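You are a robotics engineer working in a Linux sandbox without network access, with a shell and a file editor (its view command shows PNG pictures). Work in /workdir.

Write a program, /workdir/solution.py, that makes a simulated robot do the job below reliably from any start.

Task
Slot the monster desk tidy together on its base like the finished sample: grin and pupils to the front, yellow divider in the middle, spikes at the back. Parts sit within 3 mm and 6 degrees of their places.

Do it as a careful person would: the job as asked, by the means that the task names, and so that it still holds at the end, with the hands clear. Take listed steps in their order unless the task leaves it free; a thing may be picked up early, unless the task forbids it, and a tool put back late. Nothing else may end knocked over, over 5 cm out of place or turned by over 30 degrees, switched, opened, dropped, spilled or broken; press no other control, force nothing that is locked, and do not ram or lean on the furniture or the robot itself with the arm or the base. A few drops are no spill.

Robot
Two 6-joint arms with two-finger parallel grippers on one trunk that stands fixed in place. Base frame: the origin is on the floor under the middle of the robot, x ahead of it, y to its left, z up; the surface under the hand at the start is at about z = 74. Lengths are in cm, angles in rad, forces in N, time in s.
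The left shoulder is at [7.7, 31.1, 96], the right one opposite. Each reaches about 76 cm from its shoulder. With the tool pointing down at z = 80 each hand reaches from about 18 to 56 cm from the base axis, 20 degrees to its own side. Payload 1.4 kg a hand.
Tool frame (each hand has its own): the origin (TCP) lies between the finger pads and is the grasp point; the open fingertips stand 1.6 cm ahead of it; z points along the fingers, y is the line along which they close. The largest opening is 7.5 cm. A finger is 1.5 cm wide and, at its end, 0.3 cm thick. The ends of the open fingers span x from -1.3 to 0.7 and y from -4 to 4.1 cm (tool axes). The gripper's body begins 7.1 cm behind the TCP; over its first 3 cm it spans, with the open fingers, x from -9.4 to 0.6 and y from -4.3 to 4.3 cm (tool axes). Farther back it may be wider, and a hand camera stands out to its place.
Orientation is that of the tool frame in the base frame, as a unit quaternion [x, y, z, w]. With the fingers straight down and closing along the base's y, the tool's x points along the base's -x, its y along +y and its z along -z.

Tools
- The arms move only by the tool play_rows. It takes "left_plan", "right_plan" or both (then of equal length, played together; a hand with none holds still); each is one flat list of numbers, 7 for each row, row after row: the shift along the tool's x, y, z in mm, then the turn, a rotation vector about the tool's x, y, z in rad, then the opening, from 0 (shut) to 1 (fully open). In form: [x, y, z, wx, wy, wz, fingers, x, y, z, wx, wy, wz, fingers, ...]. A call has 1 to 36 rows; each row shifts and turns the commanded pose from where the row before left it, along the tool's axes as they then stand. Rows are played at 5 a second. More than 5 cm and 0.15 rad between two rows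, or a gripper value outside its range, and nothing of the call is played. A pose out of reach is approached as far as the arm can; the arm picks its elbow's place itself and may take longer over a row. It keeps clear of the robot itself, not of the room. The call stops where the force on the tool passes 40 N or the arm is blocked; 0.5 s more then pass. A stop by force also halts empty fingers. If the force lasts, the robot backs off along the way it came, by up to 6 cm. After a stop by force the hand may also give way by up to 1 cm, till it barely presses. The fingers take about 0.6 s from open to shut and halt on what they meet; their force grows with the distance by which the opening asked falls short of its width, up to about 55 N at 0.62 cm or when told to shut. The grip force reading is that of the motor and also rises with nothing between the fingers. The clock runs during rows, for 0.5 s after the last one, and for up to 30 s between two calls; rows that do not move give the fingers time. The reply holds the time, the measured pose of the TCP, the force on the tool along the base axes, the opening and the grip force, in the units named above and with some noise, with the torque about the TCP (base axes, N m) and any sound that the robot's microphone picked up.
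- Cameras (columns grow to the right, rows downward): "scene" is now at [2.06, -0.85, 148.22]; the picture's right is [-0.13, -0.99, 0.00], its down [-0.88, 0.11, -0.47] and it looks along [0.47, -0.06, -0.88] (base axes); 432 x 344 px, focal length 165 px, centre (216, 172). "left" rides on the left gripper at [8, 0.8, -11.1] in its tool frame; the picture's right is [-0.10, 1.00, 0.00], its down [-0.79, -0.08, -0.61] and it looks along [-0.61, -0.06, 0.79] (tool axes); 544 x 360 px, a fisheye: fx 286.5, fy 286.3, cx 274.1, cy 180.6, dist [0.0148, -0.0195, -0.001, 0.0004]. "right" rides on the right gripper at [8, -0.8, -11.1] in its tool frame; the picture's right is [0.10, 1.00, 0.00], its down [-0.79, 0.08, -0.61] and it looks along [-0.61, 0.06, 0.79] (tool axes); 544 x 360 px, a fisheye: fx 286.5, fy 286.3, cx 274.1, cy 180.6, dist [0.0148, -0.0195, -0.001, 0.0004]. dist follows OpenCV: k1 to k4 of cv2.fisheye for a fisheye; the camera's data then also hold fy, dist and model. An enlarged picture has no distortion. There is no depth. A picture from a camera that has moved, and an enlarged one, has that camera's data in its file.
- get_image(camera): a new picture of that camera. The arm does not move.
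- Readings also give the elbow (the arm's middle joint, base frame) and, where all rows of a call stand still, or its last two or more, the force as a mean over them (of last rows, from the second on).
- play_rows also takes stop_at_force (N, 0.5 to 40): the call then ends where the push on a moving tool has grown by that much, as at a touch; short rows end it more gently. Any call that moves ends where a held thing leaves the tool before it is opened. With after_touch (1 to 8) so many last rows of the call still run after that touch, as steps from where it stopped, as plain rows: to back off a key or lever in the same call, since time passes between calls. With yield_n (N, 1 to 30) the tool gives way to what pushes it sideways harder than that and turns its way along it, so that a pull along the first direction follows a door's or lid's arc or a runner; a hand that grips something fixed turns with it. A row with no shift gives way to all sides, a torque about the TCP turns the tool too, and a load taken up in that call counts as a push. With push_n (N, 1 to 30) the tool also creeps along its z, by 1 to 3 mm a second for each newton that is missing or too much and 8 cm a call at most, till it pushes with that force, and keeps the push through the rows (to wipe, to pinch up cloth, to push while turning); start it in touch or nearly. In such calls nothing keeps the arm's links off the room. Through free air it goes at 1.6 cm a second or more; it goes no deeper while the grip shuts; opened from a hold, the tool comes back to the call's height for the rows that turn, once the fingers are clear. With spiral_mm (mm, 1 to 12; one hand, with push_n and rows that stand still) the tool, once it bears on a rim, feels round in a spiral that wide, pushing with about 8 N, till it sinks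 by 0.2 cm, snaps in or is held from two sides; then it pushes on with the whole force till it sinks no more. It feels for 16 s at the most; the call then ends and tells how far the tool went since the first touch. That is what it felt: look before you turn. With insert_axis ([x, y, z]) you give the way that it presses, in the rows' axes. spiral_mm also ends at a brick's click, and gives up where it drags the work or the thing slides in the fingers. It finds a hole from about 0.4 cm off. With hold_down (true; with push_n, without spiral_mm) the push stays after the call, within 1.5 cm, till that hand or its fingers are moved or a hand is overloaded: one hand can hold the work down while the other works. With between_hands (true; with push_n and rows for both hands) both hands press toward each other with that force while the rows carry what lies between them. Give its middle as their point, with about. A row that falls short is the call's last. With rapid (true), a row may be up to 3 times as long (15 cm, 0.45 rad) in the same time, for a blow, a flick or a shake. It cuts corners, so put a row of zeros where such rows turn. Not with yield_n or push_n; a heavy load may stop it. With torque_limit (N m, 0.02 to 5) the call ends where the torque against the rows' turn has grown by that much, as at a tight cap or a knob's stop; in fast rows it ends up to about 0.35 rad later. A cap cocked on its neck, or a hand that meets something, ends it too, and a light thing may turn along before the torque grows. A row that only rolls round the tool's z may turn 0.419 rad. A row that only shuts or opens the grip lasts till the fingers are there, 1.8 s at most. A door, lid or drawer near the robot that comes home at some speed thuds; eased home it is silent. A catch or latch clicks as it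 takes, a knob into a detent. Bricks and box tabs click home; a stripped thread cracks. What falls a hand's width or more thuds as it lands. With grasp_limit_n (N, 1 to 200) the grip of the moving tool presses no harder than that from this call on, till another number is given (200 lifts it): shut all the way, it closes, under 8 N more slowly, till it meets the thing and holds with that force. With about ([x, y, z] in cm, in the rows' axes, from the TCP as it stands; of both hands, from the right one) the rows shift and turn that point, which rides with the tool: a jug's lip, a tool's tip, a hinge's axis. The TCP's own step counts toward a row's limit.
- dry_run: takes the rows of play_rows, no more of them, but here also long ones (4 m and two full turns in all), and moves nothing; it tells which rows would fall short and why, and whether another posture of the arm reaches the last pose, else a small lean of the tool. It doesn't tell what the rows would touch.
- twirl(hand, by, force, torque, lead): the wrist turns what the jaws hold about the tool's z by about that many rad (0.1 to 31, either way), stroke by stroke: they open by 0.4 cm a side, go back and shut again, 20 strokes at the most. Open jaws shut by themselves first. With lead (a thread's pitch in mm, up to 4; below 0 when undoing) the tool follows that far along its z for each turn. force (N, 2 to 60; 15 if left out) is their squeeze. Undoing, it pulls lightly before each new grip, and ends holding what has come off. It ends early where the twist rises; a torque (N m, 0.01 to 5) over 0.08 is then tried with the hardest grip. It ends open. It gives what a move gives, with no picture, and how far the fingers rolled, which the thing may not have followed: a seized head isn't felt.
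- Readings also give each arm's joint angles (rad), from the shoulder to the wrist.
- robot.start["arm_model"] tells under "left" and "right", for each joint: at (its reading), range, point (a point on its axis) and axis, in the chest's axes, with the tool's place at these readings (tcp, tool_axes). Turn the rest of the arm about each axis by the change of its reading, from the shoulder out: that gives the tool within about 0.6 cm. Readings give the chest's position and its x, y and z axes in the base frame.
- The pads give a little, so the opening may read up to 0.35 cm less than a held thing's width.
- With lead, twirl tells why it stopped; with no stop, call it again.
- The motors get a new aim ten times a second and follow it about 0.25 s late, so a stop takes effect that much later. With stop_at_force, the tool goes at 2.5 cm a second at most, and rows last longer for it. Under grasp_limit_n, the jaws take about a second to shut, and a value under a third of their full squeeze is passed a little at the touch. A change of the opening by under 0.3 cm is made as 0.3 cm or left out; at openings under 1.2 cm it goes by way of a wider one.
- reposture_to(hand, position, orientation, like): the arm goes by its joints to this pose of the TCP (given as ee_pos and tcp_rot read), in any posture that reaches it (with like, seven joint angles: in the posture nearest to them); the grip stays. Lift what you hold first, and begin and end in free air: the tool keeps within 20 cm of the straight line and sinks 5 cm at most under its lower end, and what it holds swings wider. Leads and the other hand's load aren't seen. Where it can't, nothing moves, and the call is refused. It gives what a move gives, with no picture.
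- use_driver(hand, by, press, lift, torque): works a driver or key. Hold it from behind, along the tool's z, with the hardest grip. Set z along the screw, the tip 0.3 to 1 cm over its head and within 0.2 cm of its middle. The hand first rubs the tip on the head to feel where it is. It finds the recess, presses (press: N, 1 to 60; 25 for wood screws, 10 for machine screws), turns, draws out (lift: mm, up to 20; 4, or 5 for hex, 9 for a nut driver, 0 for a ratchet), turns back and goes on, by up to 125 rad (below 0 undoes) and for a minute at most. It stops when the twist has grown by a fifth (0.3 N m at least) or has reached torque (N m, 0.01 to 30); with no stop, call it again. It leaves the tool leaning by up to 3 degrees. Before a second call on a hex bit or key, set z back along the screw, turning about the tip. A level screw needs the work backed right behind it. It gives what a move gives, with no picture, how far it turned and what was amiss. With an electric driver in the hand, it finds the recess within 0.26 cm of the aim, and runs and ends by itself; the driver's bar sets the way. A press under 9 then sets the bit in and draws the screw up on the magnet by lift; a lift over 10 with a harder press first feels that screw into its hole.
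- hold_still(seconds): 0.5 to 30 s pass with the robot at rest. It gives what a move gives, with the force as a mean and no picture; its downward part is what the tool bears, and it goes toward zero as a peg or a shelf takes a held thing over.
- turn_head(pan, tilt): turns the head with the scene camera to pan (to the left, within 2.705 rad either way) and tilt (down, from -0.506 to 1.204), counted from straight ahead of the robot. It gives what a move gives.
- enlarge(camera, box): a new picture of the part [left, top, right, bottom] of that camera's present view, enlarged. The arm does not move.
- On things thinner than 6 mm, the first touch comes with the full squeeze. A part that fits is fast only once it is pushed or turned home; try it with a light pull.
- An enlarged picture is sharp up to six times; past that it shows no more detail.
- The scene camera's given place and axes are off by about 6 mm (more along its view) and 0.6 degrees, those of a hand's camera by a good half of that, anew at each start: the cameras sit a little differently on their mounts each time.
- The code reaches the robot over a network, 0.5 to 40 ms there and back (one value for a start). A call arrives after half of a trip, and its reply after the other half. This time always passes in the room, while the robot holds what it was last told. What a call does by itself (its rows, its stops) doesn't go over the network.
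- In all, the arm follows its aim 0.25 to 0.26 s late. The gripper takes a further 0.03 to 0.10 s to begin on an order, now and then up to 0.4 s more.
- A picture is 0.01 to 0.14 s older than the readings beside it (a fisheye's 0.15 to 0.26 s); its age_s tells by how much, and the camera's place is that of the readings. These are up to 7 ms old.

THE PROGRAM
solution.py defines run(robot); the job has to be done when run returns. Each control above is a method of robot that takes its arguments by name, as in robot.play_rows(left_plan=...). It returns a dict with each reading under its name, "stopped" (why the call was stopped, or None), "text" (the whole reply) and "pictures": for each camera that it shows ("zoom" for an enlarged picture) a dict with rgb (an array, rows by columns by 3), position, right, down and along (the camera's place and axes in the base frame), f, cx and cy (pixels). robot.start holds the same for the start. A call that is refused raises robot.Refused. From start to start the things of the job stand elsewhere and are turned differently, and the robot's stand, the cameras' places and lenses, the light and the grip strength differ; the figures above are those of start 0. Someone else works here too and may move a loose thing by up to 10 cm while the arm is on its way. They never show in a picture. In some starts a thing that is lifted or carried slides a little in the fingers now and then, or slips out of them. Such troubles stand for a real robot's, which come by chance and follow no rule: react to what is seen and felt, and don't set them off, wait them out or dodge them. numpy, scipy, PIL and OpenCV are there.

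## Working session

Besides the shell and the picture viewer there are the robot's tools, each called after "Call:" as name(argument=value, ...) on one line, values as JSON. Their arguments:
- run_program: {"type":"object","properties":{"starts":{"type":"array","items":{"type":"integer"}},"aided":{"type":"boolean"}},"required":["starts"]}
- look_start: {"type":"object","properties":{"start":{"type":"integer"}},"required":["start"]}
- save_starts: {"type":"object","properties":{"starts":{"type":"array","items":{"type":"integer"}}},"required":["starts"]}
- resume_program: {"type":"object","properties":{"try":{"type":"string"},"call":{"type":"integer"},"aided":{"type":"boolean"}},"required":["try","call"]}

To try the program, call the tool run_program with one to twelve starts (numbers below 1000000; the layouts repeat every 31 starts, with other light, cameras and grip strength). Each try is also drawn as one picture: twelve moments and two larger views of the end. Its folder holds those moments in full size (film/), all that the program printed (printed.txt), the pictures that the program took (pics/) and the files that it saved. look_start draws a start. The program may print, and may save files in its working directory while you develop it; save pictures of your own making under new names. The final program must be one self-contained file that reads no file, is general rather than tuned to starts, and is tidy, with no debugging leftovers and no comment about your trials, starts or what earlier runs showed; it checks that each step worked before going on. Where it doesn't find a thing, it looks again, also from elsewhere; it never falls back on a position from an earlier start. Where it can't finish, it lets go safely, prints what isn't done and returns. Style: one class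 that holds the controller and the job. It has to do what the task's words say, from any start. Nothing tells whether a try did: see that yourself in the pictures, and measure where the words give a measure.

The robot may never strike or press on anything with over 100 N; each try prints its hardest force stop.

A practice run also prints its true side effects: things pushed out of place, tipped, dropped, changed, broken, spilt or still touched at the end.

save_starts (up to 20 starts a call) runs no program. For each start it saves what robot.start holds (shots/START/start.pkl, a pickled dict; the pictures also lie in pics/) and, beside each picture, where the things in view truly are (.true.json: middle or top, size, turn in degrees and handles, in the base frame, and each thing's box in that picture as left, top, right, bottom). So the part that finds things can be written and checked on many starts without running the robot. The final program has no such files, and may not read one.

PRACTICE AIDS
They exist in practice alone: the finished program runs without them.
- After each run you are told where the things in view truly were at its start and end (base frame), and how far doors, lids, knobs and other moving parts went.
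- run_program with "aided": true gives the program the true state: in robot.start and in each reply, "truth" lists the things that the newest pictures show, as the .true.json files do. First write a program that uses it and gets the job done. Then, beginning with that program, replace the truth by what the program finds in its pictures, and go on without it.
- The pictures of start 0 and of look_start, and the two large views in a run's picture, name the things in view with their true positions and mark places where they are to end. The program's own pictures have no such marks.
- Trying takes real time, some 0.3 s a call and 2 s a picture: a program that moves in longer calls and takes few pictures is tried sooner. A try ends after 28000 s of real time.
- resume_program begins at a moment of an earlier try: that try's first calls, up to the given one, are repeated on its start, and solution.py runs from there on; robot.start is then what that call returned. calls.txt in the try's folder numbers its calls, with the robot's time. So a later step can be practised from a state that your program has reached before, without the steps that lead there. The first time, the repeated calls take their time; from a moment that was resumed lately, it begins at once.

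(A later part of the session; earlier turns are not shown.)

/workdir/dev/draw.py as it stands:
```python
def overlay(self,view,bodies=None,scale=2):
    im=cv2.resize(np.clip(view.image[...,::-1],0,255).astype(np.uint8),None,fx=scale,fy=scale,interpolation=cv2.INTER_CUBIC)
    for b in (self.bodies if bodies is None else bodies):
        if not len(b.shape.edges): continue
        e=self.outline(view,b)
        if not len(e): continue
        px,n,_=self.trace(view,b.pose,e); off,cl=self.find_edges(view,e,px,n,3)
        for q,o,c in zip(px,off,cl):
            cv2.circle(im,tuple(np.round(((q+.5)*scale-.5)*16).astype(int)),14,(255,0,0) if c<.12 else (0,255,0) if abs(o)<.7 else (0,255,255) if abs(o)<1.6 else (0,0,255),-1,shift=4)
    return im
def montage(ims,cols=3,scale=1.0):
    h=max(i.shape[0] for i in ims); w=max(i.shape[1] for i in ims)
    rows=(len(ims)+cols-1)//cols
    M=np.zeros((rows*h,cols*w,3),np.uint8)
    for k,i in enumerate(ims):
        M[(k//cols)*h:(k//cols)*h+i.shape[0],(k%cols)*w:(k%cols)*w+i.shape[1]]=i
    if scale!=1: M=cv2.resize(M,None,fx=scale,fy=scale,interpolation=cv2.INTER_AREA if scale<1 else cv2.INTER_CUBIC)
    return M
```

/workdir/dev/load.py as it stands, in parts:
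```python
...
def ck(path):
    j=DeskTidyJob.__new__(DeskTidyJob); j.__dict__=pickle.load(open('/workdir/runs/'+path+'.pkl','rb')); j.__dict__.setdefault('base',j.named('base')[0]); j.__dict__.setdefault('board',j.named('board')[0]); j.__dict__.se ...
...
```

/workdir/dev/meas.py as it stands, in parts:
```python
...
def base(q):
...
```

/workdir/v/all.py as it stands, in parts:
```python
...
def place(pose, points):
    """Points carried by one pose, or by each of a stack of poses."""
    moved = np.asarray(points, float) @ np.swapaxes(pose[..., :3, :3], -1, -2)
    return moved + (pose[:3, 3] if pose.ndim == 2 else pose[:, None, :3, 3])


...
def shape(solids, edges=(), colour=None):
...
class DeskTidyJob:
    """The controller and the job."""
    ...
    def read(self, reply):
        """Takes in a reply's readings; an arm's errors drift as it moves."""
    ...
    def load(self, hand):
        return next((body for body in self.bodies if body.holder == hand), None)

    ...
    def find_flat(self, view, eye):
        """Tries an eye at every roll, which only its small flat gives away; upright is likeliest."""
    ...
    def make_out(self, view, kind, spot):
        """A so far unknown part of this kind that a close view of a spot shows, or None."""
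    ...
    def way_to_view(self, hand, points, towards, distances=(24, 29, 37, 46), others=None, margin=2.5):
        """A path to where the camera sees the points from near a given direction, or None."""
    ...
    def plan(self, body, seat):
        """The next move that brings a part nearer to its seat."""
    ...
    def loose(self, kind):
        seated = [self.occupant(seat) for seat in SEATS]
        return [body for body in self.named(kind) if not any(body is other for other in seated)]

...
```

```bash
cd /workdir; cat src/20_class.py src/30_vision.py
```

```text
class Trouble(Exception):
    """A step did not work out."""


class DeskTidyJob:
    """The controller and the job."""

    def __init__(self, robot):
        self.robot, self.readings = robot, {}
        self.random = np.random.default_rng(0)
        self.cast = {camera: np.ones(3) for camera in (*HANDS, "scene")}
        self.estimate, self.covariance = np.zeros(0), np.zeros((0, 0))
        self.head_slot = self.allot(HEAD_DOUBT)
        self.arms = {hand: Record(slot=self.allot(ARM_DOUBT), angles=None, gripper=Record(
            kind="gripper", holder=hand, anchor=np.eye(4), slot=None)) for hand in HANDS}
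        self.slots = [self.allot(np.ones(6)) for _ in ("sample", "board", "base", *SEATS)]
        self.bodies, self.base, self.board = [], None, None
        self.setbacks, self.calibrated = 0, False
        self.read(robot.start)
        for hand, arm in self.arms.items():
            arm.lens = robot.start["pictures"][hand]
            arm.mount = inverse(arm.reading) @ self.camera_pose(arm.lens)
            arm.opening = arm.width

    def read(self, reply):
        """Takes in a reply's readings; an arm's errors drift as it moves."""
        self.readings.update(reply)
        for hand, arm in self.arms.items():
            arm.reading = shift(*self.readings[hand + "_ee_pos"])
            arm.reading[:3, :3] = Rotation.from_quat(self.readings[hand + "_tcp_rot"]).as_matrix()
            angles, arm.width = arm_angles(hand, arm.reading)[0], self.readings[hand + "_grip_width"]
            if arm.angles is not None:
                travel = min(length(angles - arm.angles), 1.0)
                self.loosen(arm.slot, np.full(6, np.sqrt(0.0002 + 0.02 * travel) * DEGREE))
            arm.angles, arm.gripper.shape = angles, gripper_shape(round(max(arm.width, 0), 2))
        self.refresh()
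        return reply

    def named(self, *kinds):
        return [body for body in self.bodies if body.kind in kinds]

    def landmarks(self):
        return self.named("base", "sample", *PANEL_COLOURS)

    def besides(self, body):
        return [other for other in self.bodies if other is not body]

    def forget(self, body):
        self.bodies = self.besides(body)

    def load(self, hand):
        return next((body for body in self.bodies if body.holder == hand), None)

    # ---------------------------------------------------------------- the estimate
    # One Kalman filter holds the errors of the arms, the cameras and the bodies' poses.

    def allot(self, doubts):
        start = len(self.estimate)
        self.estimate = np.r_[self.estimate, np.zeros(len(doubts))]
        self.covariance = block_diag(self.covariance, np.diag(doubts ** 2))
        return np.arange(start, len(self.estimate))

    def loosen(self, slot, doubts):
        self.covariance[slot[:len(doubts)], slot[:len(doubts)]] += doubts ** 2

    def new_body(self, kind):
        slot = next(slot for slot in self.slots if all(body.slot is not slot for body in self.bodies))
        return Record(kind=kind, shape=SHAPES[kind], slot=slot, holder=None, anchor=np.eye(4),
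                      pose=np.eye(4))

    @staticmethod
    def fixture(kind, pose):
        """A body that is only kept clear of."""
        return Record(kind=kind, shape=SHAPES[kind], slot=None, holder=None, anchor=pose, pose=pose)

    def assume(self, body, pose, doubts, holder=None):
        """Starts a body's estimate afresh, standing in the room or riding with a hand."""
        body.holder, body.pose = holder, pose
        body.anchor = inverse(self.tool(holder)) @ pose if holder else pose
        self.estimate[body.slot] = self.covariance[body.slot] = self.covariance[:, body.slot] = 0
        self.loosen(body.slot, doubts)

    def fasten(self, body, pose, doubts):
        """Starts a body's estimate afresh, sharing the errors of the base's."""
        self.assume(body, pose, doubts)
        rates = np.eye(len(self.estimate))
        rates[body.slot] += adjoint(inverse(pose)) @ self.motion(self.base)
        self.covariance = rates @ self.covariance @ rates.T

    def trunk(self, hand):
        chest = shift(z=SHOULDER[2])
        return chest @ twist(self.estimate[self.arms[hand].slot[6:12]]) @ inverse(chest)

    def tool(self, hand):
        """Where the tool truly is."""
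        arm = self.arms[hand]
        return self.trunk(hand) @ arm_chain(hand, arm.angles + self.estimate[arm.slot[:6]])[0]

    def solve(self, hand, tools):
        """The joint readings at which the tool is truly at these poses, and their slack."""
        angles, slack = arm_angles(hand, inverse(self.trunk(hand)) @ tools)
        angles = angles - self.estimate[self.arms[hand].slot[:6]]
        return angles, np.minimum(slack, arm_angles(hand, arm_chain(hand, angles)[0])[1])

    def eyepoint(self, hand):
        """The hand camera's pose in the tool's axes."""
        arm = self.arms[hand]
        return arm.mount @ twist(self.estimate[arm.slot[12:]])

    def refresh(self, view=None, bodies=()):
        """Brings the poses of the bodies and of a view into line with the estimate."""
        tools = {hand: self.tool(hand) for hand in HANDS}
        for body in (*self.bodies, *bodies, *self.grippers()):
            step = np.eye(4) if body.slot is None else twist(self.estimate[body.slot])
            body.pose = tools.get(body.holder, np.eye(4)) @ body.anchor @ step
        if view and view.holder:
            view.pose = tools[view.holder] @ self.eyepoint(view.holder)
        elif view:
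            view.pose = view.anchor @ twist(self.estimate[view.slot])

    def grippers(self):
        return [arm.gripper for arm in self.arms.values()]

    def motion(self, thing):
        """How a body or a camera moves in the room with each of the unknowns."""
        rates = np.zeros((6, len(self.estimate)))
        if thing.holder:
            slot = self.arms[thing.holder].slot
            _, joints, axes = arm_chain(thing.holder, self.arms[thing.holder].angles
                                        + self.estimate[slot[:6]])
            rates[:, slot[:6]] = np.c_[np.cross(joints, axes), axes].T
            rates[:, slot[6:12]] = adjoint(shift(z=SHOULDER[2]))
        if thing.slot is not None:
            rates[:, thing.slot] = adjoint(thing.pose)
        return rates

    def relative_motion(self, body, other):
        return adjoint(inverse(body.pose)) @ (self.motion(body) - self.motion(other))

    # ---------------------------------------------------------------- pictures

    @staticmethod
    def camera_pose(picture):
        return frame(picture["right"], picture["down"], picture["along"], picture["position"])

    def balance(self, view, camera, image):
        """The picture with its camera's colour cast, as seen on the grey board, taken out."""
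        grid = np.stack(np.meshgrid(np.arange(-34, 35, 1.5), np.arange(-12, 13, 1.5), [0.1]), -1)
        points = place(self.board.pose if self.board else WORK_AREA, grid.reshape(-1, 3))
        points = points[self.in_view(view, points)]
        points = points[~self.hidden(points, view.pose[:3, 3], self.bodies + self.grippers())]
        if len(points) > 40:
            colours = self.sample(image, self.project(view, points)[None])[0] + 1
            usable = (colours.max(axis=1) < 245) & (colours.min(axis=1) > 35)
            usable &= colours[:, 2] / colours[:, 0] > np.percentile(colours[:, 2] / colours[:, 0], 20)
            if usable.sum() > 25:
                cast = np.median(unit(colours[usable]), axis=0)
                self.cast[camera] = cast / cast.mean()
        return (image / self.cast[camera]).astype(np.float32)

    def make_view(self, camera, rgb, focal, centre, pose=None):
        """A white-balanced picture with its camera and a colour class for each pixel."""
        holder = camera if camera in HANDS else None
        view = Record(focal=focal, centre=np.asarray(centre) - 0.5, size=np.array(rgb.shape[1::-1]),
                      distances={}, holder=holder, anchor=pose,
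                      slot=self.arms[camera].slot[12:] if holder else self.head_slot)
        self.refresh(view)
        view.image = self.balance(view, camera, cv2.GaussianBlur(np.float32(rgb), (0, 0), 0.8))
        hue, depth, value = cv2.split(cv2.cvtColor(view.image, cv2.COLOR_RGB2HSV))
        reddish = hue < np.where(value > 185, 27.5, 23)
        view.label = np.select(
            [(hue > 248) & (hue < 315) & (depth > 0.13), depth < 0.16,
             (hue > 10) & (hue < 33) & (depth > np.where(reddish, 0.52, 0.66)),
             (hue > 33) & (hue < 64) & (depth > 0.57),
             (hue > 64) & (hue < 140) & (depth > 0.3), (hue > 15) & (hue < 75)],
            [PURPLE, GREY, ORANGE, YELLOW, GREEN, WOOD], UNKNOWN).astype(np.uint8)
        view.sheen = np.where((depth > 0.09) & (value > 170), hue, 0)
        return view

    @staticmethod
    def paint(view, colour):
        """One where a view shows a colour, and a half where it may show it washed out."""
        low, high = SHEEN_HUES[colour]
        return np.float32(np.maximum(view.label == colour, ((view.sheen > low) & (view.sheen < high)) / 2))

    @staticmethod
    def project(view, points):
        local = place(inverse(view.pose), points)
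        return view.centre + view.focal * local[..., :2] / np.maximum(local[..., 2:], 0.5)

    def in_view(self, view, points):
        pixels = self.project(view, points)
        return (((pixels > 4) & (pixels < view.size - 5)).all(axis=-1)
                & ((points - view.pose[:3, 3]) @ view.pose[:3, 2] > 3))

    @staticmethod
    def unproject(view, pixels, height):
        """Where the rays through these pixels meet a level plane."""
        flat = (np.asarray(pixels, float) - view.centre) / view.focal
        rays = np.concatenate([flat, np.ones_like(flat[..., :1])], axis=-1) @ view.pose[:3, :3].T
        return view.pose[:3, 3] + rays * (height - view.pose[2, 3]) / np.minimum(rays[..., 2:], -0.1)

    @staticmethod
    def sample(image, pixels, method=cv2.INTER_LINEAR):
        return cv2.remap(image, pixels.astype(np.float32), None, method,
                         borderMode=cv2.BORDER_REPLICATE)

    @staticmethod
    def hidden(points, camera, bodies, colours=None):
        """Which points have a body, or one of their colour, between them and the camera."""
        blocked = np.zeros(len(points), bool)
        for body in bodies:
            back = inverse(body.pose)
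            starts = place(back, points)
            rays = place(back, camera) - starts
            nearest = np.clip(dot(body.shape.middle - starts, rays) / dot(rays, rays), 0, 1)
            near = length(starts + nearest[:, None] * rays - body.shape.middle) < body.shape.radius
            near = np.flatnonzero(near & ~blocked)
            for piece in body.shape.solids if len(near) else ():
                normals, offsets = piece.planes[:, :3], piece.planes[:, 3]
                height = starts[near] @ normals.T + offsets + 0.015
                slope = rays[near] @ normals.T + 1e-12
                enter = np.where(slope < 0, -height / slope, 0).max(axis=1)
                leave = np.where(slope > 0, -height / slope, 1).min(axis=1)
                alike = colours is None or colours[near] == piece.colour
                blocked[near] |= (np.maximum(enter, 0) < np.minimum(leave, 1)) & alike
        return blocked

    def outline(self, view, body, alone=False):
        """The spots of a body's silhouette and dark marks that stand out in the view."""
        edges, camera = body.shape.edges, view.pose[:3, 3]
        sight = unit(place(inverse(body.pose), camera) - edges[:, :3])
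        first, second = dot(sight, edges[:, 6:9]), dot(sight, edges[:, 9:12])
        keep = np.where(edges[:, 13] > 0, first > 0.2, first * second < 0)
        edges = edges[keep & (np.abs(dot(sight, edges[:, 3:6])) < 0.98)]
        edges = edges[self.in_view(view, place(body.pose, edges[:, :3]))]
        screens = [body] + [other for other in self.bodies + self.grippers()
                            if not alone and other is not body and other.kind != "room"]
        edges = edges[~self.hidden(place(body.pose, edges[:, :3]), camera, screens)]
        pixels, normals, _ = self.trace(view, body.pose, edges)
        beyond = self.unproject(view, pixels + 3 * normals, TABLE_Z)
        return edges[(edges[:, 13] > 0) | ~self.hidden(beyond, camera, screens, edges[:, 12])]

    def trace(self, view, pose, edges):
        """The pixels of outline spots, their outward normals and their flow with the pose."""
        pose = inverse(view.pose) @ pose
        local = place(pose, edges[:, :3])
        depth = np.maximum(local[:, 2:], 0.5)
        slopes = pose[:2, :3] - (local[:, :2] / depth)[..., None] * pose[2, :3]
        slopes = slopes * (view.focal / depth)[..., None]
        outward = edges[:, 9:12] + edges[:, 6:9] * (1 - edges[:, 13:])
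        normals = unit(dot(slopes, edges[:, None, 3:6]))[:, ::-1] * (1, -1)
        normals *= np.where(dot(normals, dot(slopes, outward[:, None])) < 0, -1, 1)[:, None]
        flow = np.concatenate([slopes, np.cross(edges[:, None, :3], slopes)], axis=-1)
        return view.centre + view.focal * local[:, :2] / depth, normals, flow

    def find_edges(self, view, edges, pixels, normals, span):
        """How far out along its normal each spot's edge lies, and how clear it is."""
        steps = np.arange(-span - 3, span + 4)
        grid = pixels[:, None] + normals[:, None] * steps[:, None]
        aside = normals[:, None, ::-1] * (1.2, -1.2)
        profile = sum(self.sample(view.image, grid + k * aside) for k in (-1, 0, 1)) / 3
        change = profile[:, 2:] - profile[:, :-2]
        colour, mark = edges[:, 12:13].astype(int), edges[:, 13:] > 0
        repaint = length(change - dot(change, TINTS[colour])[..., None] * TINTS[colour])
        strength = np.where(mark, np.maximum(-change.mean(-1), 0), repaint)
        own = self.sample(view.label, grid, cv2.INTER_NEAREST) == colour
        hue, depth, value = cv2.split(cv2.cvtColor(profile, cv2.COLOR_RGB2HSV))
        pale = own | np.where(depth > 0.2, np.abs(hue - HUES[colour]) < 14, value > GLARE)
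        pale |= (colour == GREY) & (depth < 0.3)
        before, here, after = strength[:, 1:-3], strength[:, 2:-2], strength[:, 3:-1]
        inside = pale[:, :-6] | pale[:, 1:-5]
        outside = own[:, 6:] & ~mark & (colour != GREY)
        clarity = here / (here + 8) * ((here >= before) & (here > after) & (here > 2.5))
        clarity = clarity * np.where(inside, 1, 0.15) * np.where(outside, 0.08, 1)
        clarity *= here / (here.max(axis=1, keepdims=True) + 1e-6) * 0.5 + 0.5
        crease = np.where(depth > 0.2, np.abs(hue - HUES[colour]) < 9, value > GLARE)[:, 6:]
        liking = np.where(crease & ~mark & (colour != GREY), 0.25, 1)
        best = np.argmax(clarity * liking * np.exp(-0.5 * (steps[3:-3] / span) ** 2), axis=1)
        before, here, after, clarity = (values[np.arange(len(best)), best]
                                        for values in (before, here, after, clarity))
        bend = np.minimum(before - 2 * here + after, -1e-6)
        return best - span + np.clip(0.5 * (before - after) / bend, -0.5, 0.5), clarity

    def edge_distances(self, view, colour, mark):
        """For eight directions, each pixel's distance from such an edge facing that way."""
        if (colour, mark) not in view.distances:
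            if mark or colour == GREY:
                paint = np.log(view.image[..., 2 - mark] + 20) * (1.6 if mark else 4.0)
            else:
                paint = self.paint(view, colour)
            paint = cv2.GaussianBlur(paint, (0, 0), 1.0)
            slopes = [cv2.Sobel(paint, cv2.CV_32F, *order) for order in ((1, 0), (0, 1))]
            ridge = cv2.Canny(*((slope * 100).astype(np.int16) for slope in slopes), 50, 90,
                              L2gradient=True) > 0
            facing = np.arctan2(-slopes[1], -slopes[0])
            maps = []
            for way in np.arange(8) * np.pi / 4:
                accord = np.cos(facing - way)
                accord = np.abs(accord) if colour == GREY and not mark else accord
                maps.append(cv2.distanceTransform((~ridge | (accord < 0.83)).astype(np.uint8),
                                                  cv2.DIST_L2, 3))
            view.distances[colour, mark] = np.minimum(maps, 999)
        return view.distances[colour, mark]

    def nearness(self, view, edges, pixels, normals, reach):
        """For sets of pixels, the share of the spots that have a like edge within reach."""
        columns, rows = np.moveaxis(np.clip(pixels + 0.5, 0, view.size - 1).astype(int), -1, 0)
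        ways = np.round(np.arctan2(normals[:, 1], normals[:, 0]) * 4 / np.pi).astype(int) % 8
        distance = np.zeros(rows.shape, np.float32)
        for colour, mark in np.unique(edges[:, 12:].astype(int), axis=0):
            mine = (edges[:, 12:] == (colour, mark)).all(axis=1)
            maps = self.edge_distances(view, GREY if mark else colour, mark)
            distance[:, mine] = maps[ways[mine], rows[:, mine], columns[:, mine]]
        return (1 / (1 + (distance / reach) ** 2)).mean(axis=1)

    def search(self, view, bodies):
        """Shifts the estimate, within its doubt, till the outlines lie near their edges."""
        root, columns = np.linalg.cholesky(self.covariance), []
        for body in bodies:
            edges = self.outline(view, body)
            pixels, normals, flow = self.trace(view, body.pose, edges)
            columns.append((edges, pixels, normals, flow @ self.relative_motion(body, view) @ root))
        columns = [np.concatenate(column) for column in zip(*columns)]
        edges, pixels, normals, flow = (column[::len(column) // 220 + 1] for column in columns)
        if len(edges) < 12:
            return
        rows = (normals[:, None] @ flow)[:, 0]
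        sizes, ways = np.linalg.eigh(rows.T @ rows / len(rows))
        sizes, ways = np.sqrt(np.abs(sizes[:-8:-1])) + 1e-6, ways.T[:-8:-1]
        flow, best, spread = flow @ ways.T, np.zeros((1, len(ways))), 1.6 * sizes[0]
        while spread > 2.5:
            trials = best[self.random.integers(len(best), size=900)]
            trials = trials + self.random.normal(size=trials.shape) * np.minimum(1.4, spread / sizes)
            trials = np.vstack([best, trials])
            moved = pixels + np.moveaxis(flow @ trials.T, -1, 0)
            score = self.nearness(view, edges, moved, normals, max(spread / 2.5, 2.0))
            best = trials[np.argsort(0.004 * dot(trials, trials) - score)[:10]]
            spread *= 0.65
        self.estimate += root @ ways.T @ best[0]
        self.refresh(view, bodies)

    def refine(self, view, bodies, prior):
        """Draws the outlines onto the edges next to them, against the pull of the prior."""
        stiffness = np.linalg.inv(self.covariance)
        for span in (7, 5, 3, 3):
            matches = []
            for body in bodies:
                if span > 3:
                    body.spots, body.support = self.outline(view, body), 0.0
                if len(body.spots) > 5:
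                    pixels, normals, _ = self.trace(view, body.pose, body.spots)
                    offsets, clarity = self.find_edges(view, body.spots, pixels, normals, span)
                    matches.append((body, pixels + offsets[:, None] * normals, clarity,
                                    self.relative_motion(body, view)))
            for scale in (span / 3, span / 5):
                normal, pull = stiffness.copy(), stiffness @ (prior - self.estimate)
                for body, goals, clarity, motion in matches:
                    pixels, normals, flow = self.trace(view, body.pose, body.spots)
                    near = 1.0 + 0.03 * length(flow[:, 0, :3])
                    error, rows = dot(goals - pixels, normals), (normals[:, None] @ flow)[:, 0]
                    weighted = rows.T * clarity / (1 + (error / scale) ** 2)
                    gain = motion.T @ inverse(np.eye(6) + weighted @ rows * MODEL_DOUBT ** 2)
                    normal += gain @ weighted @ rows @ motion
                    pull += gain @ weighted @ error
                    clear = clarity > np.where(body.spots[:, 12] == GREY, 0.35, 0.12)
                    body.support = np.mean((np.abs(error) < near) & clear)
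                self.estimate += np.linalg.solve(normal, pull)
                self.refresh(view, bodies)
        spread = np.linalg.inv(normal)
        self.covariance = (spread + spread.T) / 2

    def fit(self, view, bodies):
        """Folds a view of these bodies into the estimate, after a search if that does better.

        Each body is left with its spots in view and its support, the share that was found.
        """
        before, results = self.snapshot(), []
        for searching in (False, True):
            self.restore(before, view, bodies)
            if searching:
                self.search(view, bodies)
            self.refine(view, bodies, before[0])
            merit = sum(min(len(body.spots), 60) * (body.support - 0.35) for body in bodies)
            results.append((merit, self.snapshot(), [(body.spots, body.support) for body in bodies]))
            if min([body.support for body in bodies if len(body.spots) > 20], default=0) > 0.8:
                break
        _, after, findings = max(results, key=lambda result: result[0])
        self.restore(after, view, bodies)
        for body, finding in zip(bodies, findings):
            body.spots, body.support = finding

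    def snapshot(self):
        return self.estimate.copy(), self.covariance.copy()

    def restore(self, snapshot, view, bodies=()):
        self.estimate, self.covariance = (values.copy() for values in snapshot)
        self.refresh(view, bodies)
```

```bash
cd /workdir; cat src/50_motion.py
```

```text
    # ---------------------------------------------------------------- moving

    def play(self, hand, path=(), opening=None, still=0, **options):
        """Moves an arm by the steps between its reading and these joint readings."""
        arm = self.arms[hand]
        arm.opening = arm.opening if opening is None else opening
        fingers, pose, rows = np.clip(arm.opening / MAX_OPENING, 0, 1), arm.reading, []
        for goal in arm_chain(hand, np.reshape(path, (-1, 6)))[0]:
            step, pose = gap(np.eye(4), inverse(pose) @ goal), goal
            count = int(max(length(step[:3]) / 4.8, length(step[3:]) / 0.145)) + 1
            step /= count
            rows += [[*10 * step[:3] @ turn(i * step[3:])[:3, :3], *step[3:], fingers]
                     for i in range(count)]
        rows += [[0] * 6 + [fingers]] * still
        for first in range(0, len(rows), 36):
            plan = {hand + "_plan": np.ravel(rows[first:first + 36]).tolist()}
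            if self.read(self.robot.play_rows(**plan, **options))["stopped"]:
                return False
        return True

    def move(self, hand, path):
        """Plays a path and makes sure that nothing was met or lost on it."""
        arm, load, free = self.arms[hand], self.load(hand), self.play(hand, path, still=1)
        if not free:
            self.play(hand, still=4)
        if load and arm.width < 0.25:
            self.forget(load)
            raise Trouble(f"the {load.kind} slipped out of the {hand} hand")
        if not free or length(gap(arm.reading, arm_chain(hand, path[-1])[0])[:3]) > 3.5:
            raise Trouble(f"the {hand} hand was stopped on its way")

    def line(self, hand, goal, pitch=0.7):
        """The joint readings along a straight way to a tool pose."""
        start = self.tool(hand)
        step = gap(start, goal)
        count = int(max(length(step[:3]) / pitch, length(step[3:]) / 0.06)) + 1
        tools = [stepped(start, share * step) for share in np.arange(1, count + 1) / count]
        angles, slack = self.solve(hand, np.array(tools))
        if slack.min() < -0.03:
            raise Trouble(f"the {hand} hand cannot reach its goal")
        return angles

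    def steer(self, hand, goal, tolerance=0.1, tries=3):
        """Brings the tool to a nearby pose, going by the readings; returns what is left."""
        for attempt in range(tries + 1):
            error = gap(self.tool(hand), goal)
            left = max(length(error[:3]), 8 * length(error[3:]))
            if left < tolerance or attempt == tries:
                return left
            self.move(hand, self.line(hand, goal))

    @staticmethod
    def distances(points, radii, bodies, limit=4.0):
        """For sets of balls, how far each set stays from the bodies, up to a limit."""
        least = np.full(len(points), limit)
        low, high = points.min(axis=1), points.max(axis=1)
        for body in bodies:
            middle = place(body.pose, body.shape.middle)
            sets = np.flatnonzero(length(np.clip(middle, low, high) - middle)
                                  < body.shape.radius + radii.max() + limit)
            local = place(inverse(body.pose), points[sets])
            apart = np.maximum(body.shape.low - local, local - body.shape.high).max(axis=-1) - radii
            which, ball = np.nonzero(apart < least[sets, None])
            for piece in body.shape.solids if len(which) else ():
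                height = (local[which, ball] @ piece.planes[:, :3].T + piece.planes[:, 3]).max(axis=1)
                np.minimum.at(least, sets[which], height - radii[ball])
        return least

    def clearance(self, hand, angles, opening, bodies, others=None, load=None):
        """How far an arm at these joint readings keeps from bodies and from the robot."""
        true = angles + self.estimate[self.arms[hand].slot[:6]]
        tools = self.trunk(hand) @ arm_chain(hand, true)[0]
        probes, balls = gripper_probes(round(opening, 1)), arm_balls(hand, angles)
        if load:
            points = place(inverse(self.tool(hand)) @ load.pose, skin(load.shape.solids, 1.0))
            probes = np.vstack([probes, np.c_[points, np.zeros(len(points))]])
        gaps = [self.distances(place(tools, probes[:, :3]), probes[:, 3], bodies),
                self.distances(balls[:, 6:11], np.full(5, LINK_RADIUS), bodies),
                (length(np.maximum(balls[..., ::2] - PLATFORM_EDGE, 0)) - BALL_RADII).min(axis=1),
                (length(balls[..., :2] - (NECK_X, 0)) - BALL_RADII).min(axis=1) - NECK_RADIUS,
                (length(balls[:, 11:, None] - balls[:, None, :4]) - HAND_BALLS[:, 3:] - 6.0).min(axis=(1, 2))]
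        for other in [self.arms[OTHER[hand]].angles] if others is None else others:
            gaps.append(room_between(balls, arm_balls(OTHER[hand], other[None])[0], KEEP_OUT))
        return np.min(gaps, axis=0)

    def obstacles(self, hand):
        """All that an arm has to keep off; a missing panel may stand anywhere on the board."""
        bodies = self.besides(self.load(hand)) + [self.arms[OTHER[hand]].gripper]
        if any(map(self.missing, PANEL_COLOURS)):
            bodies.append(self.fixture("unknown", self.board.pose if self.board else WORK_AREA))
        return bodies

    def route(self, hand, goal, effort=400):
        """A free path of joint readings to the goal, or None; it is grown from both ends."""
        arm, load, bodies = self.arms[hand], self.load(hand), self.obstacles(hand)
        ends = np.array([arm.angles, goal])
        margins = self.clearance(hand, ends, arm.width, bodies, load=load)
        margins = np.minimum(margins - 0.15, 0.7 * margins)
        spots = arm_chain(hand, ends)[0][:, :3, 3]

        def leg(start, end):
            return np.linspace(start, end, int(np.abs((end - start) * JOINT_PACE).max()) + 2)[1:]

        def free(start, end, care):
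            path = leg(start, end)
            away = length(arm_chain(hand, path)[0][:, None, :3, 3] - spots)
            needed = np.minimum((margins + 0.2 * care * np.maximum(away - 1, 0)).min(axis=1), 2 * care)
            parts = [part for part in np.array_split(np.arange(len(path)), 3) if len(part)]
            return all((self.clearance(hand, path[part], arm.width, bodies, load=load)
                        > needed[part]).all() for part in parts)

        trees = [[[end]] for end in ends]
        for count in range(effort):
            tree, others, care = trees[count % 2], trees[1 - count % 2], 1 - count / 700
            branch = tree[self.random.integers(len(tree)) * (self.random.random() < 0.6)]
            if count:
                wildness = min(count / 40, 1) * self.random.random()
                lift = self.random.uniform(2, 10) * (Z + wildness * self.random.normal(size=3))
                stop = arm_angles(hand, shift(*lift) @ arm_chain(hand, branch[-1])[0])[0]
                stop += self.random.normal(0, 0.25 * wildness, 6)
                stop = np.clip(stop, *(JOINT_RANGE + (0.03, -0.03)).T)
                if arm_angles(hand, arm_chain(hand, stop)[0])[1] < 0 or not free(branch[-1], stop, care):
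                    continue
                branch = branch + [stop]
                tree.append(branch)
            other = others[self.random.integers(len(others))]
            if free(branch[-1], other[-1], care):
                stops = (branch + other[::-1])[::1 - count % 2 * 2]
                legs = [leg(start, end) for start, end in zip(stops, stops[1:])]
                return np.vstack([np.vstack([way[:3], way[3:-3:2], way[3:][-3:], way[-1:]])
                                  for way in legs])
        return None

    def withdraw(self, hand):
        """Draws a hand that is among things straight out from them."""
        load, tool = self.load(hand), self.tool(hand)
        angles, slack = self.solve(hand, np.array([
            shift(z=way) @ tool if load else self.backed_off(tool, way) for way in np.arange(0, 12, 0.7)]))
        clear = self.clearance(hand, angles, self.arms[hand].width, self.besides(load), [], load) > 0.6
        count = np.argmax(clear | (slack < 0))
        if count:
            self.move(hand, angles[1:count + 1])

    def travel(self, hand, goal):
        """Takes the tool to a pose by a free path."""
        angles = self.solve(hand, goal)[0]
        if np.abs(angles - self.arms[hand].angles).max() > 0.03:
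            self.withdraw(hand)
            path = self.route(hand, angles)
            if path is None:
                raise Trouble(f"the {hand} hand has no free way")
            self.move(hand, path)

    def park(self, hand):
        if length(self.tool(hand)[:3, 3] - PARKING[hand]) > 4:
            self.travel(hand, shift(*PARKING[hand]) @ TOOL_DOWN)

    # ---------------------------------------------------------------- looking

    def hand_view(self, hand, points, least=200):
        """A hand camera's picture, enlarged round these points."""
        lens = self.arms[hand].lens
        size = np.array(lens["rgb"].shape[1::-1])
        local = place(inverse(self.tool(hand) @ self.eyepoint(hand)), points)
        angles = np.arctan2(length(local[:, :2]), local[:, 2])
        pixels = (lens["cx"], lens["cy"]) + lens["f"] * angles[:, None] * unit(local[:, :2])
        pixels = np.clip(pixels, (50, 0), size - (50, 0))
        low, high = pixels.min(axis=0), pixels.max(axis=0)
        half = np.clip((high - low).max() + 30, least, size[1]) / 2
        middle = np.clip((low + high) / 2, half, size - half)
        box = np.clip(np.round([middle - half, middle + half]), 0, size)
        zoom = self.read(self.robot.enlarge(camera=hand, box=box.ravel().tolist()))["pictures"]["zoom"]
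        return self.make_view(hand, zoom["rgb"], zoom["f"], (zoom["cx"], zoom["cy"]))

    def observe(self, view, focus=None):
        """Folds a view into the estimate; tells whether the body in focus is there.

        Should that body not fit, it is sought in a wider range.
        """
        bodies, before = self.named("eye") + self.landmarks(), self.snapshot()
        self.fit(view, bodies)
        sure = [body for body in bodies if len(body.spots) < 20 or body.support > 0.35]
        if len(sure) < len(bodies):
            self.restore(before, view)
            self.fit(view, sure)
        if focus is None or focus.support > 0.6:
            return True
        count, support, after = len(focus.spots), focus.support, self.snapshot()
        for scale in (1, 3):
            self.restore(before, view)
            self.fit(view, [body for body in sure if body is not focus])
            self.unsettle(focus, 0.35 * scale, 3.5 * scale)
            self.fit(view, [focus])
            if focus.support > max(support + 0.3, 0.65) and len(focus.spots) > 0.6 * count:
                return True
        self.restore(after, view)
        focus.support = support
        return support > 0.3

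    def unsettle(self, body, cm, degrees):
        """Allows for a body having slid between the fingers, or on what it rests on."""
        if body.holder:
            closing = np.abs(body.pose[:3, :3].T @ self.tool(body.holder)[:3, 1])
            self.loosen(body.slot, doubt(cm * (1.05 - closing), degrees * (0.1 + closing)))
        else:
            self.loosen(body.slot, self.resting(cm, degrees, 0.4 * cm, 0.7 * degrees)(body.pose))

    def assembly(self):
        """The base and what stands on it."""
        return [body for body in self.named("base", "eye", *PANEL_COLOURS)
                if not body.holder and length(gap(self.base.pose, body.pose)[:2]) < 6.5]

    def jostle(self, cm, degrees):
        """Allows for the assembly having been pushed, and for unbraced sides having tipped."""
        rates = np.zeros((len(self.estimate), 6))
        for body in self.assembly():
            rates[body.slot] = adjoint(inverse(body.pose) @ self.base.pose)
            if body.kind == "side" and not self.occupant("divider"):
                self.loosen(body.slot, doubt(0, (degrees, 0, 0)))
        self.covariance += rates * doubt((cm, cm, 0), (0, 0, degrees)) ** 2 @ rates.T

    def look(self, hand, body, *more, seeking=True):
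        corners = np.vstack([place(part.pose, part.shape.box.corners) for part in (body, *more)])
        return self.observe(self.hand_view(hand, corners), body if seeking else None)

    def way_to_view(self, hand, points, towards, distances=(24, 29, 37, 46), others=None, margin=2.5):
        """A path to where the camera sees the points from near a given direction, or None."""
        arm, load, spot = self.arms[hand], self.load(hand), points.mean(axis=0)
        headings, pitches = np.meshgrid(np.arange(24) * np.pi / 12, np.arange(18, 85, 13) * DEGREE)
        outward, sideways = arm_plane(headings.ravel())
        sights = link(np.pi / 2 + pitches.ravel(), outward)
        cameras = np.array([frame(side, np.cross(sight, side), sight, spot)
                            for sight, side in zip(sights, sideways)])
        mounts = np.array([shift(z=-distance) @ turn(Z * roll * np.pi / 6) @ turn(-X * aim * DEGREE)
                           @ inverse(self.eyepoint(hand)) for distance in distances
                           for roll in range(12) for aim in (10, 20)])
        tools = (cameras[:, None] @ mounts).reshape(-1, 4, 4)
        angles, slack = self.solve(hand, tools)
        turned = np.arccos(np.clip(-sights @ unit(np.array(towards)).T, -1, 1)).min(axis=1)
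        costs = np.repeat(turned, len(mounts)) + 0.06 * length(angles - arm.angles)
        costs += np.tile(0.015 * length(mounts[:, :3, 3]), len(cameras))
        order = [i for i in np.argsort(costs) if slack[i] > 0.25]
        bodies, found, tries = self.obstacles(hand), [], 0
        screens = [body for body in bodies if body.kind != "unknown"]
        riders = [(body.shape, inverse(self.tool(hand)) @ body.pose) for body in (arm.gripper, load) if body]
        for first in range(0, len(order), 50):
            batch = np.array(order[first:first + 50])
            for i in batch[self.clearance(hand, angles[batch], arm.width, bodies, others, load) > margin]:
                own = [Record(shape=outer, pose=tools[i] @ pose) for outer, pose in riders]
                camera = (tools[i] @ self.eyepoint(hand))[:3, 3]
                found.append((costs[i] + 2 * self.hidden(points, camera, screens + own).mean(), i))
            while found and (len(found) > 120 or min(found)[0] < costs[batch[-1]] or len(batch) < 50):
                best, tries = min(found)[1], tries + 1
                path = self.route(hand, angles[best], 60)
                if path is not None or tries > 8:
                    return path
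                found = [entry for entry in found if length(angles[entry[1]] - angles[best]) > 0.5]
        return None
```

```bash
cd /workdir; cat > v/t.py <<'EOF'
import resource
def mem(t): print(t,resource.getrusage(resource.RUSAGE_SELF).ru_maxrss//1024,'MB')
mem('0')
import numpy,cv2,scipy.spatial,scipy.linalg
mem('libs')
exec(open('/workdir/dev/load.py').read())
mem('import')
f=sorted(glob.glob('/workdir/runs/042_start161/ck*.pkl'),key=lambda s:int(s.split('ck')[-1][:-4]))
j=ck(f[0][14:-4]); mem('ck')
for b in j.loose('side'): j.plan(b,'right side')
mem('plan')
j.plan(j.loose('eye')[0],'left eye'); mem('plan eye')
points = place(j.base.pose, 1.2 * j.base.shape.box.corners + Z)
j.way_to_view('left', points, [(-1, 1, 1.6)], margin=3.9); mem('view')
EOF
python3 v/t.py; ls -la runs/042_start161/*.pkl | sort -k5 -n | tail -3; du -sh runs/042_start161/*/ 
```

```text
0 10 MB
libs 76 MB
import 89 MB
ck 91 MB
plan 92 MB
plan eye 92 MB
view 108 MB
-rw-r--r-- 1 agent agent  8367196 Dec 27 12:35 runs/042_start161/mo22.pkl
-rw-r--r-- 1 agent agent  8448545 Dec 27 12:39 runs/042_start161/ob63.pkl
-rw-r--r-- 1 agent agent 46239721 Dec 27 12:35 runs/042_start161/ff24.pkl
2.1M	runs/042_start161/film/
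77M	runs/042_start161/pics/
```

```bash
cd /workdir; cat src/40_survey.py
```

```text
    # ---------------------------------------------------------------- finding things

    def head_view(self, middle, size):
        """Enlarged head pictures of an area of the table, joined into one view from above."""
        picture = self.read(self.robot.get_image(camera="scene"))["pictures"]["scene"]
        head, (height, width) = self.camera_pose(picture), picture["rgb"].shape[:2]
        lens = Record(pose=head, focal=picture["f"], centre=np.array([picture["cx"], picture["cy"]]))
        above = Record(pose=frame(-Y, -X, -Z, head[:3, 3]), centre=np.zeros(2),
                       focal=MAP_SCALE * (head[2, 3] - BOARD_Z))
        extent = (np.array(size[::-1]) * MAP_SCALE).astype(int)
        above.centre = extent / 2 - self.project(above, [*middle[:2], BOARD_Z])
        grid = np.stack(np.meshgrid(*(np.arange(count) + 0.5 for count in extent)), axis=-1)
        ground = self.unproject(above, grid, BOARD_Z)
        rays = (self.project(lens, ground) - lens.centre) / lens.focal
        mosaic = np.float32(self.sample(picture["rgb"], rays * lens.focal + lens.centre - 0.5))
        tile = np.array([0.54, 0.43]) * lens.focal
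        pixels = rays.reshape(-1, 2) * lens.focal + lens.centre
        low, high = np.percentile(pixels, (1, 99), axis=0)
        starts = [np.linspace(a, b - c, int(np.ceil((b - a) / c - 0.1)))
                  for a, b, c in zip(low, high, tile)]
        for corner in itertools.product(*starts):
            corner = np.clip(corner, 0, (width, height) - tile - 0.01)
            reply = self.robot.enlarge(camera="scene", box=[*corner, *(corner + tile)])
            zoom = self.read(reply)["pictures"]["zoom"]
            spots = rays * zoom["f"] + (zoom["cx"] - 0.5, zoom["cy"] - 0.5)
            covered = ((spots > 0) & (spots < np.array(zoom["rgb"].shape[1::-1]) - 1)).all(axis=-1)
            sharp = self.sample(zoom["rgb"], spots, cv2.INTER_CUBIC)[covered]
            if covered.any():
                mosaic[covered] = sharp * np.median((mosaic[covered] + 1) / (sharp + 1.0))
        return self.make_view("scene", mosaic, above.focal, above.centre, above.pose)

    def covered(self, view, bodies, margin):
        """The pixels that these bodies fill, with a margin in pixels."""
        mask = np.zeros(view.label.shape, np.uint8)
        for body in bodies:
            for piece in body.shape.solids:
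                pixels = self.project(view, place(body.pose, piece.corners))
                cv2.fillConvexPoly(mask, cv2.convexHull(np.round(pixels).astype(np.int32)), 1)
        return cv2.dilate(mask, np.ones((2 * margin + 1,) * 2, np.uint8)) > 0

    def blobs(self, view, paint, height):
        """Where patches of paint lie if they are at that height, those of a panel's size first."""
        found, spots = [], []
        for mask, width in ((paint == 1, 3), (paint > 0, int(1.5 * self.scale(view)))):
            mask = cv2.morphologyEx(np.uint8(mask), cv2.MORPH_OPEN, np.ones((width, width), np.uint8))
            _, _, stats, centres = cv2.connectedComponentsWithStats(mask)
            places = self.unproject(view, centres, height)
            areas = stats[:, 4] * ((places - view.pose[:3, 3]) @ view.pose[:3, 2] / view.focal) ** 2
            found += [(abs(area - 130), *spot) for area, spot in zip(areas[1:], places[1:]) if 4 < area < 400]
        for _, *spot in sorted(found):
            if all(length(other - spot) > 3 for other in spots):
                spots.append(np.array(spot))
        return spots

    @staticmethod
    def scale(view):
        """Roughly how many pixels a centimetre of the board takes up."""
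        return view.focal * max(-view.pose[2, 2], 0.3) / (view.pose[2, 3] - BOARD_Z)

    def guesses(self, view, body, rests, spot, radius):
        """Scored poses of a body near a spot, one for each way of resting and heading."""
        pixel = length(view.pose[:3, 3] - spot) / view.focal
        pitch = max(radius / 28, 2 * pixel)
        line = np.arange(-radius, radius + pitch / 2, pitch)
        offsets, found = np.stack(np.meshgrid(line, line, [0]), axis=-1).reshape(-1, 3), []
        for rest in rests:
            body.pose = shift(*(spot - place(rest, body.shape.middle))[:2]) @ rest
            edges = self.outline(view, body, alone=radius > 4)
            if len(edges) > 12:
                share, edges = min(1, len(edges) / 30), edges[::len(edges) // 90 + 1]
                pixels, normals, flow = self.trace(view, body.pose, edges)
                moved = pixels + np.moveaxis(flow[..., :3] @ rest[:3, :3].T @ offsets.T, -1, 0)
                score = self.nearness(view, edges, moved, normals, max(2.0, pitch / pixel))
                found.append((share * score.max(), shift(*offsets[score.argmax()]) @ body.pose))
        return found

    def best_fit(self, view, body, poses, doubts, least=0.0, favour=0.0):
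        """Fits a body from each pose in turn and keeps the fit that the view bears out best.

        The first pose may be favoured by some support.
        """
        before, anchor, results = self.snapshot(), body.anchor, []
        for pose in poses:
            self.assume(body, pose, doubts(pose))
            self.fit(view, [body])
            merit = (body.support - 0.35 + favour * (not results)) * np.sqrt(len(body.spots))
            results.append((merit, body.support, pose, self.snapshot()))
            self.restore(before, view)
        merit, support, pose, after = max(results, key=lambda result: result[0], default=[0] * 4)
        found = support >= least and merit >= 1.5
        body.anchor, body.support = pose if found else anchor, support
        self.restore(after if found else before, view, [body])
        return found

    def discover(self, view, body, guesses, doubts, trials=4, least=0.5):
        """Adds a body to what is known if one of the best guesses at its pose proves right."""
        poses = [pose for _, pose in sorted(guesses, key=lambda guess: -guess[0])[:trials]]
        found = self.best_fit(view, body, poses, doubts, least)
        self.bodies += [body] * bool(found)
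        return found

    @staticmethod
    def headings(rest, step, end=360):
        return [turn(Z * (angle - 90) * DEGREE) @ rest for angle in np.arange(0, end, step)]

    @staticmethod
    def resting(cm, degrees, sink=0.03, lean=0.3):
        """The doubts of a thing that rests on something level, as a function of its pose."""
        return lambda pose: np.kron(np.eye(2), np.abs(pose[:3, :3].T)) @ doubt(
            (cm, cm, sink), (lean, lean, degrees))

    def find_set_up(self, view):
        """Finds the sample, the panels in their stands, the base and the board."""
        upright, known = shift(z=BOARD_Z), [body.kind for body in self.bodies]
        colours = {"sample": ORANGE, **PANEL_COLOURS}
        for kind in ("sample", "side", "side", "spiked", "divider", "face"):
            if kind in known:
                known.remove(kind)
                continue
            body = self.new_body(kind)
            free = ~self.covered(view, self.landmarks(), 3)
            rests = self.headings(upright, 10, 360 if kind in ("sample", "face") else 180)
            spots = self.blobs(view, (view.label == colours[kind]) & free, BOARD_Z + 5)[:3]
            guesses = [guess for spot in spots for guess in self.guesses(
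                view, body, rests, spot, 10 if kind == "sample" else 5)]
            if self.discover(view, body, guesses, self.resting(0.6, 5)) and kind != "sample":
                self.bodies.append(self.fixture("stand", body.pose))
        if self.bodies and not self.base:
            base = self.new_body("base")
            spot = np.mean([body.pose[:3, 3] for body in self.bodies], axis=0)
            rests = self.headings(turn(-Z * np.pi / 2) @ upright, 10, 180)
            guesses = self.guesses(view, base, rests, spot, 22)
            if self.discover(view, base, guesses, self.resting(0.8, 5, 0.01, 0.05)):
                self.base, self.board = base, self.new_body("board")
                self.assume(self.board, base.pose, doubt((1.5, 1.5, 0.01), (0.02, 0.02, 0.5)))
                self.bodies.append(self.board)
                self.fit(view, self.landmarks())
                self.fit(view, [self.board])
                self.bodies.append(self.fixture("room", self.board.pose))

    def follow_base(self, view):
        """Finds the base again, with all that stands on it, should it have been moved."""
        before = self.snapshot()
        for cm, bodies in itertools.product((0.02, 1.5, 5, 5, 5), (self.assembly(), [self.base])):
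            self.jostle(cm, 3 * cm)
            self.fit(view, bodies)
            if self.base.support > 0.5:
                return
            self.restore(before, view)
        raise Trouble("the base is not to be seen")

    def white_spots(self, view, known):
        """Where pale patches lie that are small in every direction, the likeliest first."""
        blue, free, scale = view.image[..., 2], np.float32(~known), self.scale(view)
        nearby, share = (cv2.blur(image, (int(4 * scale),) * 2) for image in (blue * free, free))
        blue = np.where(known, nearby / (share + 1e-3), blue)
        bar = np.eye(int(4.2 * scale) | 1, dtype=np.uint8)
        level = np.ones((1, int(5.5 * scale) | 1), np.uint8)
        ground = np.max([cv2.morphologyEx(blue, cv2.MORPH_OPEN, way)
                         for way in (bar, bar[::-1], level, level.T)], axis=0)
        contrast = (blue + 20) / (ground + 20) - 1
        white = np.uint8((view.label == GREY) & (contrast > 0.06) & ~known)
        white = cv2.morphologyEx(white, cv2.MORPH_OPEN, np.ones((int(0.5 * scale) + 1,) * 2, np.uint8))
        _, patches, stats, centres = cv2.connectedComponentsWithStats(white)
        found = [(contrast[patches == i].mean() * min(area / 5, 1), i)
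                 for i, area in enumerate(stats[:, 4] / scale ** 2) if i and 1 < area < 30]
        return [self.unproject(view, centres[i], BOARD_Z + 1.2) for _, i in sorted(found, reverse=True)]

    def hints(self, view, kind):
        """Spots near the board at which the view shows what may be an unknown part of this kind."""
        margin = int(0.7 * self.scale(view))
        if kind == "eye":
            known = self.covered(view, self.landmarks() + self.named("eye") + self.grippers(), margin)
            spots = self.white_spots(view, known)
        else:
            known = self.covered(view, self.named("sample", kind), margin)
            spots = self.blobs(view, self.paint(view, PANEL_COLOURS[kind]) * ~known, BOARD_Z + 2)
        return [spot for spot in spots
                if (np.abs(place(inverse(self.board.pose), spot)) < (54, 24, 9)).all()]

    def floor_heights(self, spot, margin):
        """The heights of the surfaces within a margin of a spot."""
        outside = (np.abs(place(inverse(self.board.pose), spot)) - self.board.shape.high)[:2].max()
        return [height for height, there in ((BOARD_Z, outside < margin), (TABLE_Z, outside > -margin))
                if there]

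    @staticmethod
    def lowest(body, pose):
        return place(pose, np.vstack([piece.corners for piece in body.shape.solids]))[:, 2].min()

    def grounded(self, body, pose, height):
        """The pose, raised or lowered till the body touches a level surface."""
        return shift(z=height - self.lowest(body, pose)) @ pose

    def pupil_seen(self, view, eye):
        """Turns an eye's estimate so that its pupil is where the view shows it, if it does."""
        facing = unit(place(inverse(eye.pose), view.pose[:3, 3]) - EYE_MIDDLE * Z)[1]
        ring = np.array([(np.cos(a), 0, np.sin(a)) for a in np.arange(12) * np.pi / 6])
        middle = np.array([0, np.sign(facing) * EYE_THICKNESS / 2, 1.44])
        points = place(eye.pose, middle + np.vstack([0.45 * ring, 1.05 * ring]))
        if abs(facing) < 0.3 or self.hidden(points, view.pose[:3, 3], self.bodies + self.grippers()).sum() > 6:
            return False
        inner, outer = self.sample(view.image, self.project(view, points).reshape(2, -1, 2))[..., 1]
        if (np.mean(inner < 0.9 * outer) > 0.6) != (facing < 0):
            self.assume(eye, eye.pose @ HALF_TURN, doubt(0.1, 2), eye.holder)
        return True

    def find_flat(self, view, eye):
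        """Tries an eye at every roll, which only its small flat gives away; upright is likeliest."""
        floor = self.lowest(eye, eye.pose)
        sight, poses = unit(place(eye.pose, EYE_MIDDLE * Z) - view.pose[:3, 3]), []
        first = np.arctan2(*eye.pose[2, ::2]) if abs(eye.pose[2, 1]) < 0.7 else 0
        for angle in first + np.arange(20) * np.pi / 10:
            pose = eye.pose @ turn(Y * angle, EYE_MIDDLE * Z)
            poses.append(shift(*sight * (floor - self.lowest(eye, pose)) / min(sight[2], -0.3)) @ pose)
        self.best_fit(view, eye, poses, lambda pose: doubt(0.15, (2, 5, 2)), favour=0.07)

    def make_out(self, view, kind, spot):
        """A so far unknown part of this kind that a close view of a spot shows, or None."""
        ways, radius, doubts = ((EYE_RESTS, 1.6, self.resting(0.3, 8, 0.05, 1.5)) if kind == "eye"
                                else (PANEL_RESTS, 3.9, self.resting(0.7, 8, 0.7, 8)))
        body, spots, guesses = self.new_body(kind), self.hints(view, kind)[:2], []
        if kind == "eye" and all(length((spot - hint)[:2]) > 1 for hint in spots):
            spots.append(spot)
        for spot in spots:
            rests = [self.grounded(body, pose, height) for height in self.floor_heights(spot, 1.5)
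                     for way in ways for pose in self.headings(way, 15)]
            guesses += self.guesses(view, body, rests, spot, radius)
        return body if self.discover(view, body, guesses, doubts, 12, 0.6) else None

    def look_for(self, kind, spots):
        """Looks closely at one spot after another till no part of this kind is missing."""
        box = 0.6 * SHAPES[kind].radius * block((-1, 1), (-1, 1), (0, 0.3)).corners
        for spot in spots:
            if not self.missing(kind):
                break
            if any(length(body.pose[:3, 3] - spot) < 3.5 for body in self.named(kind)):
                continue
            for _ in range(2):
                view = self.view_of(spot + box, [(-0.5, 0, 1)], 300)
                self.observe(view)
                hints = [] if kind == "eye" else self.hints(view, kind)
                if not hints or length(hints[0] - spot) < 4:
                    break
                spot = hints[0]
            body = self.make_out(view, kind, spot)
            if body:
                self.examine(body)

    def missing(self, kind):
        return len(self.named(kind)) < sum(name == kind for name, _ in SEATS.values())

    def examine(self, body):
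        """Looks at a panel from two sides, or an eye in the face; what is not there is forgotten."""
        self.unsettle(body, 0.15, 2.0)
        seen = False
        for axis in (1,) if body.kind == "eye" else (1, 0):
            way = body.pose[:3, axis]
            view = self.view_of(place(body.pose, body.shape.box.corners), [Z + way, Z - way])
            if self.observe(view, body) and body.kind == "eye":
                self.find_flat(view, body)
            seen |= body.support > 0.55 and (body.kind != "eye" or self.pupil_seen(view, body))
        if not seen:
            self.forget(body)

    def review(self, view):
        """Folds a view in and examines each part that it does not bear out."""
        self.observe(view)
        for body in [body for body in self.named("eye", *PANEL_COLOURS)
                     if not body.holder and len(body.spots) > 20 and body.support < 0.5]:
            self.examine(body)

    def view_of(self, points, towards, least=200):
        """Brings a hand's camera to where it sees these points, and takes a picture."""
        for hand in sorted(HANDS, key=lambda hand: (bool(self.load(hand)), -HANDS[hand] * points[0, 1])):
            self.park(OTHER[hand])
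            path = self.way_to_view(hand, points, towards, (20, 25, 33, 44))
            if path is not None:
                self.move(hand, path)
                return self.hand_view(hand, points, least)
        raise Trouble("no camera can be brought to look")
```

```bash
cd /workdir; cat > v/t.py <<'EOF'
import resource
def mem(t): print(t,resource.getrusage(resource.RUSAGE_SELF).ru_maxrss//1024,'MB')
exec(open('/workdir/dev/load.py').read())
mem('import')
d,view,kind,spot=pickle.load(open('/workdir/runs/042_start161/mo22.pkl','rb'))
j=DeskTidyJob.__new__(DeskTidyJob); j.__dict__=d; mem('load'); print(view.image.shape)
j.make_out(view,kind,spot); mem('make_out')
d,view,eye=pickle.load(open('/workdir/runs/042_start161/ff24.pkl','rb'))
j=DeskTidyJob.__new__(DeskTidyJob); j.__dict__=d; mem('load');print(view.image.shape)
j.find_flat(view,eye); mem('ff')
EOF
python3 v/t.py; grep -h real runs/041*/log.txt | tail -3; ls runs/042_start161/pics | head -20
```

```text
import 85 MB
load 93 MB
(544, 544, 3)
make_out 146 MB
load 164 MB
(544, 544, 3)
ff 164 MB
1898.5 #865 real 1646 cpu 471
1941.1 #1161 real 2134 cpu 470
1050.5 #721 real 1161 cpu 261
000_left.json
000_left.png
000_right.json
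000_right.png
000_scene.json
000_scene.png
005_scene.json
005_scene.png
006_zoom.json
006_zoom.png
007_zoom.json
007_zoom.png
008_zoom.json
008_zoom.png
009_zoom.json
009_zoom.png
010_zoom.json
010_zoom.png
011_zoom.json
011_zoom.png
```

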